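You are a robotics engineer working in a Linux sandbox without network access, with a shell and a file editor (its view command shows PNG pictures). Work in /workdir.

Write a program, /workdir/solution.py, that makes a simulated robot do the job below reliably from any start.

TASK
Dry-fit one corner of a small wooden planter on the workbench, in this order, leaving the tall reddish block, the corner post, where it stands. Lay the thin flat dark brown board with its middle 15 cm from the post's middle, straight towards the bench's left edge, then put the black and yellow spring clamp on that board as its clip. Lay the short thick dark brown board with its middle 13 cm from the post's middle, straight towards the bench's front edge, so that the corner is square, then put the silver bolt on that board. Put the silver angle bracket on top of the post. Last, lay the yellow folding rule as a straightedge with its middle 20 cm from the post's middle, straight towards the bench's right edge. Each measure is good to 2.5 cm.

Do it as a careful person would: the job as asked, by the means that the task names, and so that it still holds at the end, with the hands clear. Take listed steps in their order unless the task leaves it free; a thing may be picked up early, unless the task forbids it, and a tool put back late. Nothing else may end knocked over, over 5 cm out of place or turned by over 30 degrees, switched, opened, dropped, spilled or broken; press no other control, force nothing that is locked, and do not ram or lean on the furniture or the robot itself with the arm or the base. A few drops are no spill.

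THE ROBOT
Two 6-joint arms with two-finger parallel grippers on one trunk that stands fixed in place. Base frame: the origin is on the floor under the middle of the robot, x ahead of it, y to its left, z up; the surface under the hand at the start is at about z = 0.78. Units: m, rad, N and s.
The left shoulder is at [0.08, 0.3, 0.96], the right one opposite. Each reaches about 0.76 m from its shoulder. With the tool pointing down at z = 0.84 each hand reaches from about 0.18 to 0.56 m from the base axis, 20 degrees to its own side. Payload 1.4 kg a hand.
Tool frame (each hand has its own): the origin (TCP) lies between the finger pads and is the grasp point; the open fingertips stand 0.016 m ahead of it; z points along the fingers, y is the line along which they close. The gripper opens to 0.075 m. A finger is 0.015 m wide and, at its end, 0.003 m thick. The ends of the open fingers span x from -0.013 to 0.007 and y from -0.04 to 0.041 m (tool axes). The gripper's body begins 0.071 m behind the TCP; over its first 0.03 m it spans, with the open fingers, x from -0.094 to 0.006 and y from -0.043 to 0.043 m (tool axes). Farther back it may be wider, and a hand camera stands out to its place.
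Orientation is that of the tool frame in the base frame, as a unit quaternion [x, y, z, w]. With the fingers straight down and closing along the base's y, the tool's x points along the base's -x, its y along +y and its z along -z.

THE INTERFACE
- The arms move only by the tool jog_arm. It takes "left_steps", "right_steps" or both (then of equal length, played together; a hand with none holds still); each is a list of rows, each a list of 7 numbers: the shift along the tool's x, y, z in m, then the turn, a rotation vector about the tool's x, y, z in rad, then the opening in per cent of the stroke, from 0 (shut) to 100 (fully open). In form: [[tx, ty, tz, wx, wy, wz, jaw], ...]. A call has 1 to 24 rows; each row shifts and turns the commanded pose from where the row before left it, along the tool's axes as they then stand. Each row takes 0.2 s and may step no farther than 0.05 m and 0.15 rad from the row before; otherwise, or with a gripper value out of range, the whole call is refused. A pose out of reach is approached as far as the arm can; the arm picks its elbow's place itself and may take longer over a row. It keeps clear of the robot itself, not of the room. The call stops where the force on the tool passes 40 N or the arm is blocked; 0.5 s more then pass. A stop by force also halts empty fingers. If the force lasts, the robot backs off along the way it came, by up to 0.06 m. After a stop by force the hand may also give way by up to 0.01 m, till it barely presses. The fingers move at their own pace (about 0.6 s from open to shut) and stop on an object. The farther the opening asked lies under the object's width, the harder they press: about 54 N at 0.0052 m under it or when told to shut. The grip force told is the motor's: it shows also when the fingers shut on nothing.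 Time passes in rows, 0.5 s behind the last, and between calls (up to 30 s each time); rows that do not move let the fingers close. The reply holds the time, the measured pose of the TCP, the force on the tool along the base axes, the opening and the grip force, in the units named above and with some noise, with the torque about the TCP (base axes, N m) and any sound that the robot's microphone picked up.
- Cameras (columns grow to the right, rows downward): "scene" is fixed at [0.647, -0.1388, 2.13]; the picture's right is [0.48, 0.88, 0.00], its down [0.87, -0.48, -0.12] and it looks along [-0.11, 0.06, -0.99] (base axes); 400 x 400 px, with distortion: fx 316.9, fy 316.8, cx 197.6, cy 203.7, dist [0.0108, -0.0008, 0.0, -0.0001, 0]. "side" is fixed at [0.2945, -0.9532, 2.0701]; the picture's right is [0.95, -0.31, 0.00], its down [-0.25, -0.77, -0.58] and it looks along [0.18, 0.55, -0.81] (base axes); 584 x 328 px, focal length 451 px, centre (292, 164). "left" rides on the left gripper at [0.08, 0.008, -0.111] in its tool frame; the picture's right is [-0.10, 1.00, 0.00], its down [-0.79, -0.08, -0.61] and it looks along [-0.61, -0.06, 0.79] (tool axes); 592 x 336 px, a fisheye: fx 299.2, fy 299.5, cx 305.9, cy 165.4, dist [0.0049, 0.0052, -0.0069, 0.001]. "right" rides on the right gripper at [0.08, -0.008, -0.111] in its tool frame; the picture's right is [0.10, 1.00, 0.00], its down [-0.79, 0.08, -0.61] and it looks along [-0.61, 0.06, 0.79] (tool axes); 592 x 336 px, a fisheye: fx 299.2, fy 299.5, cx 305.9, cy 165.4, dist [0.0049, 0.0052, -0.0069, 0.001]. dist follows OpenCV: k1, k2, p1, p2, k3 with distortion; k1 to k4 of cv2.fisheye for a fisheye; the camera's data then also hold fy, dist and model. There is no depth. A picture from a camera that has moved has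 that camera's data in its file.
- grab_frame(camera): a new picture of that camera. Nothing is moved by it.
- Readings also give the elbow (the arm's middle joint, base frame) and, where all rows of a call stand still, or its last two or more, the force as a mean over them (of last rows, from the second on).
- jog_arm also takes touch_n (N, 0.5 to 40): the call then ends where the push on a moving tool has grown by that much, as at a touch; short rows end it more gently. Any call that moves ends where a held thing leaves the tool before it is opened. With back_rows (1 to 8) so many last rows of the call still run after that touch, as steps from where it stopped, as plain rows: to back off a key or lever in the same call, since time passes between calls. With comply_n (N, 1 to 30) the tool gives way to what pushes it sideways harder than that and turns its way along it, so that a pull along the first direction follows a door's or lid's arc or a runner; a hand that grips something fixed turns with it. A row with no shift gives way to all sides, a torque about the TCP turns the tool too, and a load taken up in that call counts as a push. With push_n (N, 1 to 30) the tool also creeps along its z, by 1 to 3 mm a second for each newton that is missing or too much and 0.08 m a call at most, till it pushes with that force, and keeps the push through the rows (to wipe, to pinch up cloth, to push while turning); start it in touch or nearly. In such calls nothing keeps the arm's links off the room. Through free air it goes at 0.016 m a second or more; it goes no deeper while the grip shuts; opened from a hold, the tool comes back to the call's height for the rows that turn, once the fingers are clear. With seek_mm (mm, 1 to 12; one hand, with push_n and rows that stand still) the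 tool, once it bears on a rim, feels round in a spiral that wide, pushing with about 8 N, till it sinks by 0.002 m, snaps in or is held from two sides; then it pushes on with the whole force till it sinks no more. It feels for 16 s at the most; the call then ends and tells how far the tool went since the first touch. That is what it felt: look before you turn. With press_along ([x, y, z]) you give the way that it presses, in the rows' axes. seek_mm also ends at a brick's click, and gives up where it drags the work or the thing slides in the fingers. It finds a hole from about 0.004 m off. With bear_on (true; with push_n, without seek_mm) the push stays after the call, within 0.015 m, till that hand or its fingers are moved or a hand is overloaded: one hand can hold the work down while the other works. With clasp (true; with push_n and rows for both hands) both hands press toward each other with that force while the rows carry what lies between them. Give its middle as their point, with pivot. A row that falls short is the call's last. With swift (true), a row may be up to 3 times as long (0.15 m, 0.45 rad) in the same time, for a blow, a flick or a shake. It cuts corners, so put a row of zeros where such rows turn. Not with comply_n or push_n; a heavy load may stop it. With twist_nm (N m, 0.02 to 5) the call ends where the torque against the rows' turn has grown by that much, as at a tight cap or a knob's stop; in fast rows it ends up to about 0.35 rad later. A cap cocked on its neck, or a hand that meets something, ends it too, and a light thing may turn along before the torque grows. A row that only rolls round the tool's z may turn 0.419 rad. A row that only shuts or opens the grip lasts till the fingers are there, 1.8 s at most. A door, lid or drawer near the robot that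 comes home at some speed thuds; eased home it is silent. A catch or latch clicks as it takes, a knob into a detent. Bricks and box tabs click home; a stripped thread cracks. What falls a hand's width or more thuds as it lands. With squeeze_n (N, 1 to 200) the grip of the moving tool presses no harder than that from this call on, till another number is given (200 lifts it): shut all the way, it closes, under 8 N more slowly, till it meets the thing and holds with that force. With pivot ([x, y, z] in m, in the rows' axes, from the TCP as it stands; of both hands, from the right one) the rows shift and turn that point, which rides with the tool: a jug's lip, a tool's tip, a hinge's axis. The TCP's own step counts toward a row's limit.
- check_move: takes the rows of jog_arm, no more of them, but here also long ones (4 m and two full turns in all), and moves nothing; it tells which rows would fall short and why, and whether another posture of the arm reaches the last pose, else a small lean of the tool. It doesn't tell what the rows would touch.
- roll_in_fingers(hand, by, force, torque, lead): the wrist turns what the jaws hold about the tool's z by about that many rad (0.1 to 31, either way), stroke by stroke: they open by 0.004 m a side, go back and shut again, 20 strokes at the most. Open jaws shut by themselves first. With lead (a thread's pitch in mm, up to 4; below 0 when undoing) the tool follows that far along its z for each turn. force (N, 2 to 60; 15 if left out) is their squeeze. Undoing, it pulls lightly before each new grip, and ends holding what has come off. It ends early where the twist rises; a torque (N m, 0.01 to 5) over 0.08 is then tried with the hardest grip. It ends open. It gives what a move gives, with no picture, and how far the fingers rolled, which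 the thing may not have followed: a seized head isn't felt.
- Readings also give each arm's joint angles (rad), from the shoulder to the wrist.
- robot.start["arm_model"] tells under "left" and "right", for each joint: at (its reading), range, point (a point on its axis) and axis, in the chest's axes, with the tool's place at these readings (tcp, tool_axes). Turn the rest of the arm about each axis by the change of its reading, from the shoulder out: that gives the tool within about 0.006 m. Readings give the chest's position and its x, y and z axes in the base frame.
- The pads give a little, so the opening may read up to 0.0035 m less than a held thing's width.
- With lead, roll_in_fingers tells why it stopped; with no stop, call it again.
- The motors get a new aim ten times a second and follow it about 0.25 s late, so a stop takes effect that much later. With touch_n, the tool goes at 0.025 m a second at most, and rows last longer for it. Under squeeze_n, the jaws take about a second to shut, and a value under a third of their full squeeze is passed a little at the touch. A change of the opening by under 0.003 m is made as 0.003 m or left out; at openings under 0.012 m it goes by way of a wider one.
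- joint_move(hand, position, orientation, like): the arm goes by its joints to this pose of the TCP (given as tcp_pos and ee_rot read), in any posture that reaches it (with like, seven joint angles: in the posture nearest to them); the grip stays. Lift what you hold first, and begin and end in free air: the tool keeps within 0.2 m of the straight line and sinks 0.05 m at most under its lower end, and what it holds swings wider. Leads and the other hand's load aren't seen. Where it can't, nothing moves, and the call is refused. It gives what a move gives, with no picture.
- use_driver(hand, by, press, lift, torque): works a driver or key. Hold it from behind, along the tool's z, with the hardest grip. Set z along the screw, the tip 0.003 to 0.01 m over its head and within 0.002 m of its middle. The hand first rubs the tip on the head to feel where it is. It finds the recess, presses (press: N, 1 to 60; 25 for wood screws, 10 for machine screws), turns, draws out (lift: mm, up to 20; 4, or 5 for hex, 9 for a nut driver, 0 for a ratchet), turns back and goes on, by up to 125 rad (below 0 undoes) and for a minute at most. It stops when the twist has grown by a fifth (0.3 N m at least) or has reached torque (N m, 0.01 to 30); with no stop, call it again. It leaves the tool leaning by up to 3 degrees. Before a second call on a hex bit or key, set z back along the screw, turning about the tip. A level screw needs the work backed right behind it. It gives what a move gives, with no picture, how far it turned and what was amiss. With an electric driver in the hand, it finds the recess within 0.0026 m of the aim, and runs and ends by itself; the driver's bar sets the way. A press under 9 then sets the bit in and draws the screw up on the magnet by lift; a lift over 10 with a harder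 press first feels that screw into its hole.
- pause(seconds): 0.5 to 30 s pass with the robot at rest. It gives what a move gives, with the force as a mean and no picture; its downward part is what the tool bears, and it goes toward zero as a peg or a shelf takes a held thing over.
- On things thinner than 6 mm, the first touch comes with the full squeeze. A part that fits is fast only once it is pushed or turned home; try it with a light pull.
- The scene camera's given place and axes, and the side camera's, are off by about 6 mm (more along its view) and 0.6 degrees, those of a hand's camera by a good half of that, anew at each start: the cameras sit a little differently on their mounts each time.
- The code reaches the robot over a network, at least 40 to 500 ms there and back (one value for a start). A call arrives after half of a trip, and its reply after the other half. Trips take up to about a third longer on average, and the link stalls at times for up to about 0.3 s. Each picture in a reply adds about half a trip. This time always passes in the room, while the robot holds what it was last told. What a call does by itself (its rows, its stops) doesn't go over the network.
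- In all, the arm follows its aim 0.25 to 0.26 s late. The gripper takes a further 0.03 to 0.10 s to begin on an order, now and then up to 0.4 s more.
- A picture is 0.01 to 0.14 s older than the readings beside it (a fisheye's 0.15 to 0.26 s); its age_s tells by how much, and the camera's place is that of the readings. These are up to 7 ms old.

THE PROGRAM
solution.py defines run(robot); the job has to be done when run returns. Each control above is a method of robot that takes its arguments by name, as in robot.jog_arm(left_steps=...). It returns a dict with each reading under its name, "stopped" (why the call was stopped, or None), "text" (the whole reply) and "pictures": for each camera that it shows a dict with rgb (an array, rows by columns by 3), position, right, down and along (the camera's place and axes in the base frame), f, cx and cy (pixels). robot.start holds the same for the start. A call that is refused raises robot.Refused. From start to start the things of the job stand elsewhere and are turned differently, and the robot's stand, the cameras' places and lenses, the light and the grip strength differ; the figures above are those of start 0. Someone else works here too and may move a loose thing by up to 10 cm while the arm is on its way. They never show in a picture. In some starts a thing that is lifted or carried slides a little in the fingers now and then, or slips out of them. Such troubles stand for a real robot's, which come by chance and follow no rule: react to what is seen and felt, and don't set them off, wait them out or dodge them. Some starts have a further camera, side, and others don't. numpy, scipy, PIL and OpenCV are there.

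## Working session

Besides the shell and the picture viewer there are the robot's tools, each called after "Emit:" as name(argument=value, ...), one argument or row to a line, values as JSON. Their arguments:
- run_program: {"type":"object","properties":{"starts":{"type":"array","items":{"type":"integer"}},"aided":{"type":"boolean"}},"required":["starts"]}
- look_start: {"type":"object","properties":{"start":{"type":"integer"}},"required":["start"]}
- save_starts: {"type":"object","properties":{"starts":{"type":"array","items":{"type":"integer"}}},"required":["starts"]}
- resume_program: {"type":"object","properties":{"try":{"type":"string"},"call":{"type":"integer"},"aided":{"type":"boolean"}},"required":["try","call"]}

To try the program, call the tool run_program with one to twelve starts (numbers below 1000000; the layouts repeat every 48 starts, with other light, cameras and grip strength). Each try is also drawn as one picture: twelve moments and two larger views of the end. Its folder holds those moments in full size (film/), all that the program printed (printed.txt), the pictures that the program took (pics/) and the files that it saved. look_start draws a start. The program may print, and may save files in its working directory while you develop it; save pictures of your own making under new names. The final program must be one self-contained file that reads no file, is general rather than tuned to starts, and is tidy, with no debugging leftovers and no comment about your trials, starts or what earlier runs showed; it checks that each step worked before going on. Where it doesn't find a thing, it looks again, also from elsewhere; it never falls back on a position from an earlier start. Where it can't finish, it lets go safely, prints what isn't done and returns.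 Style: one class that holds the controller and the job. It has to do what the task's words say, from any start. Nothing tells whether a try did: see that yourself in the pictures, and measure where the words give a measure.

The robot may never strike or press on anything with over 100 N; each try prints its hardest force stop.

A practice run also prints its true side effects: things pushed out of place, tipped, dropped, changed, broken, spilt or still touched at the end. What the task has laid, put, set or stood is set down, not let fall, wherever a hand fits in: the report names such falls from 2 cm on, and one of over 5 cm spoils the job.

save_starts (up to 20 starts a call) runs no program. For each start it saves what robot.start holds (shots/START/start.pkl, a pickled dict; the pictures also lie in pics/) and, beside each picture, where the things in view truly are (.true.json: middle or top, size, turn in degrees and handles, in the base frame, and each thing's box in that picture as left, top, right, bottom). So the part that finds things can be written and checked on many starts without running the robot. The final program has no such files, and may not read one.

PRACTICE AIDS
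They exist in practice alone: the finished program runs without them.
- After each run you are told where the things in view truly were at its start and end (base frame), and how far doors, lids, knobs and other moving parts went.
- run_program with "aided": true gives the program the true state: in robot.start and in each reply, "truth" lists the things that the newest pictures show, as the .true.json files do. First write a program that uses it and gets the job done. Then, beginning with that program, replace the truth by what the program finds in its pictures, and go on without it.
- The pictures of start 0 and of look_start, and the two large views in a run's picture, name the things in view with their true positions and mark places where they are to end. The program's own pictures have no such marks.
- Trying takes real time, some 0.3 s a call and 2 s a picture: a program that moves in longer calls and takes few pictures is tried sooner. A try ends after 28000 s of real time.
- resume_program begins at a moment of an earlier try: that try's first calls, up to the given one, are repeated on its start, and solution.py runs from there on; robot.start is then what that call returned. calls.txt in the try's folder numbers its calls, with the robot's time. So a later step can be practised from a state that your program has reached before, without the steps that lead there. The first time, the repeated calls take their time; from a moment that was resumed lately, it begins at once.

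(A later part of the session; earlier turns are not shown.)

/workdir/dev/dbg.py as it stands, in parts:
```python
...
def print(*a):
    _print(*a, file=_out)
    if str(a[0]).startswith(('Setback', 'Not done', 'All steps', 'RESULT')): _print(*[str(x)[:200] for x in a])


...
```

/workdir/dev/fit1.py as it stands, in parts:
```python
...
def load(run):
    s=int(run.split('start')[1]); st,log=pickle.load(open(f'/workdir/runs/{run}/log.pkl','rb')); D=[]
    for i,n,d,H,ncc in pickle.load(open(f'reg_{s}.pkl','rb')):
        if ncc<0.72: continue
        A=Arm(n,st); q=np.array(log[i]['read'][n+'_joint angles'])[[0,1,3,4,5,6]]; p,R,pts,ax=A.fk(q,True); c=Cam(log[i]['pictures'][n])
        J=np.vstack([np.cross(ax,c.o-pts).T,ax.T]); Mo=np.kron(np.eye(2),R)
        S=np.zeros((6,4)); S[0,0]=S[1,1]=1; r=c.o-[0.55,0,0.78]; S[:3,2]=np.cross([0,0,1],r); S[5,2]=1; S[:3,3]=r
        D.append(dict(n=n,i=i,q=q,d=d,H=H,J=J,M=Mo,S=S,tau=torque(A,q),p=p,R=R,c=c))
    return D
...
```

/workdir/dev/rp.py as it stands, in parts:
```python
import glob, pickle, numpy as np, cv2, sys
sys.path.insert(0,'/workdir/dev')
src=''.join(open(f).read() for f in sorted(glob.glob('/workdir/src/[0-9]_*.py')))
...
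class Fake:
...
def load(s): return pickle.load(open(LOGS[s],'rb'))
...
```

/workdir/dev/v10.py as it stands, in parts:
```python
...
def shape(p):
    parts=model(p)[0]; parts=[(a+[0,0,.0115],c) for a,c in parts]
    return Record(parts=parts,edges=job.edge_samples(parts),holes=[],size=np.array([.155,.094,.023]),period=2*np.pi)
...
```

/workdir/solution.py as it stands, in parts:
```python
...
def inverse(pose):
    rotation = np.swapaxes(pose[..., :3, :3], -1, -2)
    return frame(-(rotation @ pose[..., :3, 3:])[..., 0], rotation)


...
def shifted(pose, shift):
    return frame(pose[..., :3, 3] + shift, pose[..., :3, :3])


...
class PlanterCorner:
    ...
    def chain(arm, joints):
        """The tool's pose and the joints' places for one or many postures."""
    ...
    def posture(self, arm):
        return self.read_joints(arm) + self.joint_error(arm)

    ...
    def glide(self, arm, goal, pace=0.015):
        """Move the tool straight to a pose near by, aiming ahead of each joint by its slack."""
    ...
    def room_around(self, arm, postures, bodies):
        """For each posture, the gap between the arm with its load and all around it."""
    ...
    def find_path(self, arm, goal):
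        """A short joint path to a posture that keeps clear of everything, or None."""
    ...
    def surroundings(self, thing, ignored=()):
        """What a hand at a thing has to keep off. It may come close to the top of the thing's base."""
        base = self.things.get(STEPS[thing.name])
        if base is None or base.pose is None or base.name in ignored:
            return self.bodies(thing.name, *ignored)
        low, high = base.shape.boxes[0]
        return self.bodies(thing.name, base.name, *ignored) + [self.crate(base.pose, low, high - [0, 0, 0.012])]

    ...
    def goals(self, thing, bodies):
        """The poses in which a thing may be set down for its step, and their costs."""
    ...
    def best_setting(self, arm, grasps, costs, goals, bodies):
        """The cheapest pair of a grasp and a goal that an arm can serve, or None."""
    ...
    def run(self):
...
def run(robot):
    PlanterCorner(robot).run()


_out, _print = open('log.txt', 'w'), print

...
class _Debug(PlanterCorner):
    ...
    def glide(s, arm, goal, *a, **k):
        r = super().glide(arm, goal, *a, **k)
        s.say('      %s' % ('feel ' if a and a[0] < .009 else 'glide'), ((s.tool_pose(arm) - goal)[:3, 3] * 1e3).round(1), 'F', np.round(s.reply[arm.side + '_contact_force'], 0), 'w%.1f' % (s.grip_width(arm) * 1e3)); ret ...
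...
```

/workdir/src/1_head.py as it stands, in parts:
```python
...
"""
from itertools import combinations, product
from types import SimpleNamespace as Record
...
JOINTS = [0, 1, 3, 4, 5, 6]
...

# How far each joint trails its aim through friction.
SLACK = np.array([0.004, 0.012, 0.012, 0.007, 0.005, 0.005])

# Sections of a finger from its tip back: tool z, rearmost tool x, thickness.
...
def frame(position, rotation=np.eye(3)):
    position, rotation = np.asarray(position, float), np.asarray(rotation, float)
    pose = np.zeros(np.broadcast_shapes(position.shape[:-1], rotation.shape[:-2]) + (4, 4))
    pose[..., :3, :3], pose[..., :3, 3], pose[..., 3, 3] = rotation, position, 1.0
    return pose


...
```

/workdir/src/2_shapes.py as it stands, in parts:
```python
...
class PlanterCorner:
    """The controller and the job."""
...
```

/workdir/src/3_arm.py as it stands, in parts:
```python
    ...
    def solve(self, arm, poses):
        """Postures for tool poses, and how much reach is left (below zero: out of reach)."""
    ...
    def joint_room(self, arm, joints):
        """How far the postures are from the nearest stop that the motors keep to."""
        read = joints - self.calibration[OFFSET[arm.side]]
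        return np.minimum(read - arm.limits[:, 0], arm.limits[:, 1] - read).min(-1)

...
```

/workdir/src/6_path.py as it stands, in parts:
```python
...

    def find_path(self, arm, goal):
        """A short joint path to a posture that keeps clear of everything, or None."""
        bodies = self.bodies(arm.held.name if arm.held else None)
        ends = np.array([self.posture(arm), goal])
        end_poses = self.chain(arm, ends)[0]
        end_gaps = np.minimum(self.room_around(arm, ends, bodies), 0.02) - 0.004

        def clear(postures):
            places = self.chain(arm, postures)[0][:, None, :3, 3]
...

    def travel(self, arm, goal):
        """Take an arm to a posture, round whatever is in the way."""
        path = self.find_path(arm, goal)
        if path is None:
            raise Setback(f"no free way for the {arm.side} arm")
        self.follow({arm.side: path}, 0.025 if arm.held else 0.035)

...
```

View /workdir/view/m.png

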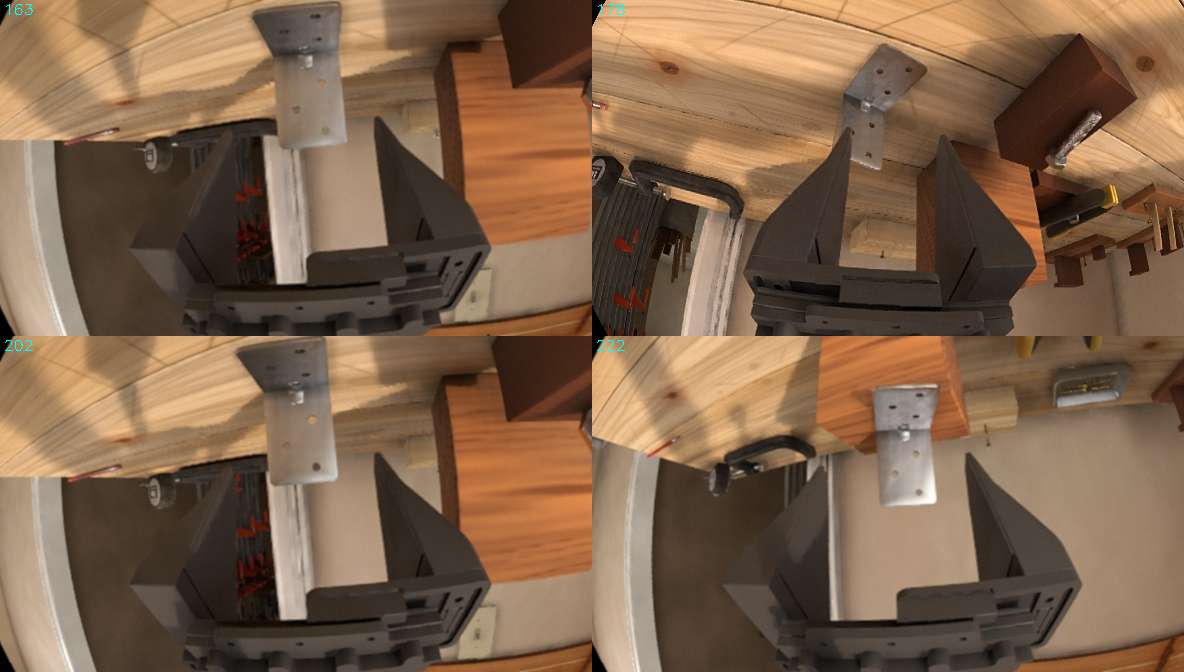

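```bash
cd /workdir && cat > dev/jl.py <<'EOF'
# usage: jl.py run side first last : aims and readings in joint space
from rp import *
st,calls=pickle.load(open(f'/workdir/runs/{sys.argv[1]}/log.pkl','rb')); side=sys.argv[2]; a,b=int(sys.argv[3]),int(sys.argv[4])
job=PlanterCorner(Fake(st)); arm=job.arms[side]; aim=arm.aim.copy()
np.set_printoptions(precision=3,suppress=True,linewidth=200)
for i,(n,k,r) in enumerate(calls,1):
    rows=k.get(side+'_steps') if n=='jog_arm' else None
    for row in rows or []:
        aim=aim@frame(row[:3],Rotation.from_rotvec(row[3:6]).as_matrix())
    if rows and a<=i<=b:
        q,reach=job.solve(arm,aim); read=np.array(r[side+'_joint angles'])
        print(i,len(rows),'aim',aim[:3,3],'tcp',np.array(r[side+'_tcp_pos']),'reach %.4f'%reach,'\n    q',q,'lag',q-read[JOINTS],'j3 %.3f'%read[2], r['stopped'] or '')
        if len(sys.argv)>5: print(r['text'])
EOF
python dev/jl.py 010_start16 left 161 171; python dev/jl.py 010_start8 right 238 245; python dev/jl.py 010_start8 right 242 242 t
```

```text
161 5 aim [ 0.581 -0.085  0.835] tcp [ 0.577 -0.087  0.839] reach 0.0367 
    q [0.704 1.074 0.999 0.21  1.918 0.312] lag [-0.008  0.011 -0.003 -0.015 -0.009 -0.007] j3 0.000 
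164 2 aim [ 0.598 -0.083  0.831] tcp [ 0.599 -0.088  0.839] reach 0.0223 
    q [0.685 1.165 0.83  0.297 1.92  0.314] lag [-0.006  0.003  0.015 -0.005 -0.007 -0.004] j3 0.000 
165 1 aim [ 0.593 -0.089  0.838] tcp [ 0.596 -0.089  0.837] reach 0.0244 
    q [0.698 1.141 0.858 0.283 1.921 0.318] lag [ 0.002 -0.016  0.029 -0.012 -0.004 -0.   ] j3 0.000 
166 1 aim [ 0.595 -0.083  0.835] tcp [ 0.594 -0.086  0.831] reach 0.0255 
    q [0.69  1.139 0.871 0.277 1.927 0.32 ] lag [-0.005 -0.018  0.021 -0.009  0.     0.001] j3 0.000 
167 6 aim [ 0.62  -0.09   0.805] tcp [ 0.621 -0.094  0.814] reach 0.0039 
    q [0.67  1.39  0.485 0.413 1.908 0.302] lag [-0.005 -0.011  0.05  -0.025 -0.01  -0.009] j3 0.000 
168 1 aim [ 0.615 -0.091  0.801] tcp [ 0.614 -0.091  0.794] reach 0.0061 
    q [0.675 1.366 0.547 0.382 1.902 0.298] lag [-0.004 -0.002 -0.02   0.021 -0.009 -0.007] j3 0.000 
170 4 aim [ 0.593 -0.088  0.836] tcp [ 0.594 -0.088  0.828] reach 0.0252 
    q [0.698 1.141 0.867 0.274 1.931 0.324] lag [ 0.003 -0.028  0.031 -0.014  0.008  0.01 ] j3 0.000 
171 1 aim [ 0.594 -0.082  0.841] tcp [ 0.594 -0.084  0.831] reach 0.0257 
    q [0.691 1.126 0.874 0.289 1.935 0.329] lag [-0.002 -0.026  0.021 -0.002  0.005  0.011] j3 0.000 
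238 4 aim [ 0.564 -0.2    0.786] tcp [ 0.561 -0.198  0.786] reach 0.1214 
    q [0.237 0.77  1.64  0.123 1.751 0.206] lag [-0.007  0.006 -0.009 -0.003 -0.008 -0.005] j3 0.000 
239 5 aim [ 0.594 -0.201  0.786] tcp [ 0.592 -0.199  0.787] reach 0.0930 
    q [0.219 0.866 1.46  0.205 1.739 0.193] lag [-0.006  0.006 -0.004 -0.006 -0.006 -0.008] j3 0.000 
240 4 aim [ 0.623 -0.202  0.786] tcp [ 0.621 -0.199  0.787] reach 0.0645 
    q [0.206 0.975 1.251 0.303 1.732 0.178] lag [-0.005  0.006 -0.002 -0.011 -0.005 -0.01 ] j3 0.000 
241 4 aim [ 0.653 -0.202  0.786] tcp [ 0.65  -0.2    0.788] reach 0.0360 
    q [0.194 1.108 0.991 0.428 1.724 0.167] lag [-0.005  0.008 -0.004 -0.012  0.    -0.006] j3 0.000 
242 5 aim [ 0.682 -0.203  0.785] tcp [ 0.677 -0.201  0.777] reach 0.0076 
    q [0.182 1.313 0.583 0.63  1.717 0.161] lag [-0.005 -0.017  0.011 -0.023 -0.004 -0.005] j3 0.000 
244 7 aim [ 0.651 -0.198  0.841] tcp [ 0.647 -0.2    0.826] reach 0.0308 
    q [0.203 1.023 0.934 0.56  1.734 0.181] lag [ 0.002 -0.019 -0.012  0.005  0.004 -0.001] j3 0.000 
245 2 aim [ 0.657 -0.202  0.854] tcp [ 0.654 -0.201  0.841] reach 0.0284 
    q [0.195 1.016 0.906 0.574 1.731 0.171] lag [-0.    -0.024  0.005 -0.004  0.003 -0.007] j3 0.000 
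242 5 aim [ 0.682 -0.203  0.785] tcp [ 0.677 -0.201  0.777] reach 0.0076 
    q [0.182 1.313 0.583 0.63  1.717 0.161] lag [-0.005 -0.017  0.011 -0.023 -0.004 -0.005] j3 0.000 
t: 471.7
left_tcp_pos: [0.1474, 0.4673, 0.9681]
left_ee_rot: [-0.518, 0.855, 0.005, 0.022]
left_contact_force: [0.9, 1.2, -0.2]
left_torque: [0.01, -0.04, -0.03]
left_grip_width: 0.0746
left_grip_force: 0.1
left_joint angles: [-1.1, -0.187, 0.0, 2.035, 1.253, 1.557, -0.009]
left_elbow: [0.047, 0.2741, 1.2192]
right_tcp_pos: [0.6768, -0.2009, 0.777]
right_ee_rot: [0.011, 0.955, -0.019, 0.297]
right_contact_force: [8.8, 2.9, 0.0]
right_torque: [-0.08, 0.06, -0.04]
right_grip_width: 0.075
right_grip_force: 0.1
right_joint angles: [0.187, 1.33, 0.0, 0.572, 0.653, 1.721, 0.166]
right_elbow: [0.3319, -0.248, 1.0233]
right joints allow a turn about the tool's z of: [1.92, -2.269]
chest position: [0.0001, 0.0, 0.96]
chest axes: [[1.0, 0.0, 0.0], [0.0, 1.0, 0.0], [0.0, 0.0, 1.0]]
```

```bash
cd /workdir
cat > dev/replay.py <<'EOF'
# from replay import replay; ns, job = replay('010_start16', 95): runs that try's own program on its logged replies, till it asks for call n+1
import pickle, sys, io, os, contextlib
class Stop(BaseException): pass
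def replay(run, n, source=None, quiet=True):
    st, calls = pickle.load(open(f'/workdir/runs/{run}/log.pkl', 'rb'))
    src = open(source or f'/workdir/runs/{run}/solution.py').read().replace("open('log.txt', 'w')", "open('/tmp/replay_log.txt', 'w')")
    ns = {}; exec(compile(src, 'prog', 'exec'), ns)
    class R:
        Refused = RuntimeError; start = st; i = 0
        def __getattr__(s, name):
            def call(**k):
                if R.i >= n: raise Stop
                c = calls[R.i]; R.i += 1
                assert c[0] == name, (R.i, c[0], name)
                return c[2]
            return call
    job = ns['_Debug'](ns['_Log'](R()))
    try:
        job.run()
    except Stop: pass
    ns['_out'].flush()
    return ns, job, calls
EOF
cat > /tmp/t1.py <<'EOF'
import sys; sys.path.insert(0,'/workdir/dev')
import replay, time, numpy as np
t=time.time()
ns,job,calls=replay.replay('010_start16',95)
print(time.time()-t); globals().update({k:v for k,v in ns.items() if k!='print' and not k.startswith('__')})
arm=job.arms['left']; th=arm.held
print(th.name, job.posture(arm).round(2))
bodies=job.surroundings(th); costs=np.where(np.arange(len(th.shape.grasps.costs))==arm.grip.choice,0,np.inf)
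plan=job.best_setting(arm,th.shape.grasps,costs,job.goals(th,bodies),bodies)
goal=job.solve(arm,shifted(shifted(plan.goal@inverse(arm.grip.load),[0,0,-.002]),plan.exit))[0]
print(goal.round(2)); b=job.bodies(th.name)
line=np.linspace(job.posture(arm),goal,15); print((job.room_around(arm,line,b)*1e3).round(0)); print(job.chain(arm,line)[0][:,:3,3].round(3))
for c in job.clutter: print(c.pose[:3,3].round(3),c.shape.boxes.round(3).tolist())
for k in range(8):
    t=time.time(); p=job.find_path(arm,goal); print(None if p is None else job.chain(arm,np.array(p))[0][:,:3,3].round(2).tolist(),round(time.time()-t,1))
EOF
OMP_NUM_THREADS=1 python /tmp/t1.py
```

```text
Setback: no free way for the left arm
100.53723382949829
clamp [-0.33  0.17  2.32  0.07  1.38 -0.27]
[0.16 0.98 0.94 0.6  1.67 0.13]
[ 40.  45.  24.   2. -19. -38. -37. -30. -18.  -1.  14.  29.  44.  43.
  41.]
[[0.406 0.397 0.84 ]
 [0.429 0.393 0.845]
 [0.452 0.388 0.849]
 [0.474 0.381 0.853]
 [0.496 0.372 0.857]
 [0.517 0.362 0.859]
 [0.537 0.35  0.861]
 [0.556 0.337 0.863]
 [0.574 0.323 0.864]
 [0.59  0.307 0.864]
 [0.605 0.29  0.864]
 [0.618 0.273 0.864]
 [0.63  0.254 0.863]
 [0.64  0.235 0.861]
 [0.649 0.215 0.859]]
[ 0.903 -0.464  0.78 ] [[[-0.019, -0.039, 0.0], [0.019, 0.039, 0.01]]]
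[ 0.879 -0.317  0.78 ] [[[-0.115, -0.049, 0.0], [0.115, 0.049, 0.1]]]
[0.868 0.289 0.78 ] [[[-0.04, -0.065, 0.0], [0.04, 0.065, 0.1]]]
[0.852 0.504 0.78 ] [[[-0.072, -0.076, 0.0], [0.072, 0.076, 0.1]]]
[ 0.715 -0.451  0.78 ] [[[-0.009, -0.047, 0.0], [0.009, 0.047, 0.01]]]
[0.716 0.614 0.78 ] [[[-0.024, -0.106, 0.0], [0.024, 0.106, 0.1]]]
[0.614 0.438 0.78 ] [[[-0.04, -0.091, 0.0], [0.04, 0.091, 0.1]]]
[[0.41, 0.4, 0.84], [0.45, 0.35, 0.92], [0.5, 0.34, 0.95], [0.65, 0.22, 0.86]] 6.3
None 6.2
[[0.41, 0.4, 0.84], [0.46, 0.34, 0.97], [0.65, 0.22, 0.86]] 5.1
None 5.8
[[0.41, 0.4, 0.84], [0.44, 0.39, 0.93], [0.55, 0.32, 0.95], [0.65, 0.22, 0.86]] 4.6
None 5.9
None 5.8
None 5.6
```

```bash
cd /workdir && python - <<'EOF'
import re
p='src/6_path.py'; s=open(p).read()
a=s.index('    def find_path'); b=s.index('    def travel')
s=s[:a]+'''    def waypoints(self, arm, ends, spread):
        """Random postures round the way between two postures."""
        shares = self.random.uniform(-0.3, 1.3, (900, 1))
        poses = self.chain(arm, ends[0] + shares.clip(0, 1) * (ends[1] - ends[0]))[0]
        way = np.diff(self.chain(arm, ends)[0][:, :3, 3], axis=0)
        shifts = way * ((shares + self.random.normal(0, 0.3, (900, 3))).clip(0, 1) - shares.clip(0, 1))
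        shifts += self.random.uniform([-0.07, -0.05, 0], [0.02, 0.05, 0.2], (900, 3)) * [spread, spread, 1]
        postures, reach = self.solve(arm, shifted(poses, shifts * self.random.uniform(0.1, 1.2, (900, 1))))
        postures[:, 3:] += self.random.normal(0, 0.12 * spread ** 2, (900, 3)) * (reach[:, None] < 0.002)
        postures[:, 2:4] = np.clip(postures[:, 2:4], [0.45, -1.35], [2.9, 1.35])
        return postures[(self.joint_room(arm, postures) > 0.03) & (np.abs(postures[:, 4] - np.pi / 2) < 1.25)]

    def find_path(self, arm, goal):
        """A short joint path to a posture that keeps clear of everything and keeps a load low, or None."""
        bodies = self.bodies(arm.held.name if arm.held else None)
        nodes = ends = np.array([self.posture(arm), goal])
        end_places = self.chain(arm, ends)[0][:, :3, 3]
        end_gaps = np.minimum(self.room_around(arm, ends, bodies), 0.02) - 0.004

        def clear(postures):
            places = self.chain(arm, postures)[0][:, None, :3, 3]
            wanted = (end_gaps + 0.2 * np.linalg.norm(places - end_places, axis=2)).min(1)
            return self.room_around(arm, postures, bodies) >= np.minimum(wanted, 0.03)

        @cache
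        def joined(a, b):
            count = int(np.abs((nodes[b] - nodes[a]) * LEVERS).max() / 0.012) + 3
            return clear(np.linspace(nodes[a], nodes[b], count)).all()

        if joined(0, 1):
            return list(ends)
        for spread in (1.0, 2.0, 3.0):
            more = self.waypoints(arm, ends, spread)
            nodes = np.vstack([nodes, more[clear(more)][:160]]) if len(more) else nodes
            heights = (self.chain(arm, nodes)[0][:, 2, 3] - end_places[:, 2].max()).clip(0) * bool(arm.held)
            lengths = np.linalg.norm((nodes[:, None] - nodes) * LEVERS, axis=2) ** 1.4 + 0.002
            lengths *= 1 + 15 * (heights[:, None] + heights)
            for _ in range(400):
                before, route = dijkstra(lengths, indices=0, return_predecessors=True)[1], [1]
                if before[1] < 0:
                    break
                while route[0] != 0:
                    route.insert(0, before[route[0]])
                blocked = next((pair for pair in zip(route, route[1:]) if not joined(*pair)), None)
                if blocked is None:
                    path = [0]
                    while path[-1] != 1:
                        path.append(next(node for node in reversed(route) if joined(path[-1], node)))
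                    return list(nodes[path])
                lengths[blocked] = lengths[blocked[::-1]] = 0
        return None

'''+s[b:]
open(p,'w').write(s)
p='src/1_head.py'; s=open(p).read()
s=s.replace('from itertools import','from contextlib import suppress\nfrom functools import cache\nfrom itertools import')
s=s.replace('''# How far each joint trails its aim through friction.
SLACK = np.array([0.004, 0.012, 0.012, 0.007, 0.005, 0.005])
''','''# How far each joint trails its aim through friction, and how far its turn moves the hand.
SLACK = np.array([0.004, 0.012, 0.012, 0.007, 0.005, 0.005])
LEVERS = np.array([0.55, 0.55, 0.35, 0.25, 0.2, 0.12])
''')
open(p,'w').write(s)
EOF
python --version
cat > /tmp/t1.py <<'EOF'
import sys; sys.path.insert(0,'/workdir/dev')
import replay, time, numpy as np, pickle, os
if not os.path.exists('/tmp/st16.pkl'):
    ns,job,calls=replay.replay('010_start16',95)
    d={k:v for k,v in vars(job).items() if k not in('robot',)}
    pickle.dump(d,open('/tmp/st16.pkl','wb'))
from rp import *
job=PlanterCorner.__new__(PlanterCorner); vars(job).update(pickle.load(open('/tmp/st16.pkl','rb')))
arm=job.arms['left']; th=arm.held
bodies=job.surroundings(th); costs=np.where(np.arange(len(th.shape.grasps.costs))==arm.grip.choice,0,np.inf)
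plan=job.best_setting(arm,th.shape.grasps,costs,job.goals(th,bodies),bodies)
goal=job.solve(arm,shifted(shifted(plan.goal@inverse(arm.grip.load),[0,0,-.002]),plan.exit))[0]
for k in range(10):
    t=time.time(); p=job.find_path(arm,goal); print(None if p is None else job.chain(arm,np.array(p))[0][:,:3,3].round(2).tolist(),round(time.time()-t,1))
EOF
OMP_NUM_THREADS=1 python /tmp/t1.py
```

```text
Python 3.13.15
Setback: no free way for the left arm
[[0.41, 0.4, 0.84], [0.39, 0.26, 0.85], [0.65, 0.22, 0.86]] 1.4
[[0.41, 0.4, 0.84], [0.45, 0.36, 0.94], [0.54, 0.28, 0.92], [0.65, 0.22, 0.86]] 2.2
[[0.41, 0.4, 0.84], [0.43, 0.29, 0.87], [0.47, 0.25, 0.87], [0.65, 0.22, 0.86]] 0.2
[[0.41, 0.4, 0.84], [0.45, 0.29, 0.86], [0.48, 0.24, 0.9], [0.65, 0.22, 0.86]] 0.3
[[0.41, 0.4, 0.84], [0.44, 0.35, 0.9], [0.47, 0.35, 0.95], [0.5, 0.3, 0.95], [0.65, 0.22, 0.86]] 2.1
[[0.41, 0.4, 0.84], [0.46, 0.3, 0.94], [0.65, 0.22, 0.86]] 0.8
[[0.41, 0.4, 0.84], [0.46, 0.18, 0.87], [0.65, 0.22, 0.86]] 4.5
[[0.41, 0.4, 0.84], [0.45, 0.29, 0.9], [0.48, 0.26, 0.91], [0.65, 0.22, 0.86]] 4.4
[[0.41, 0.4, 0.84], [0.44, 0.26, 0.91], [0.65, 0.22, 0.86]] 1.6
[[0.41, 0.4, 0.84], [0.42, 0.27, 0.85], [0.65, 0.22, 0.86]] 2.7
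```

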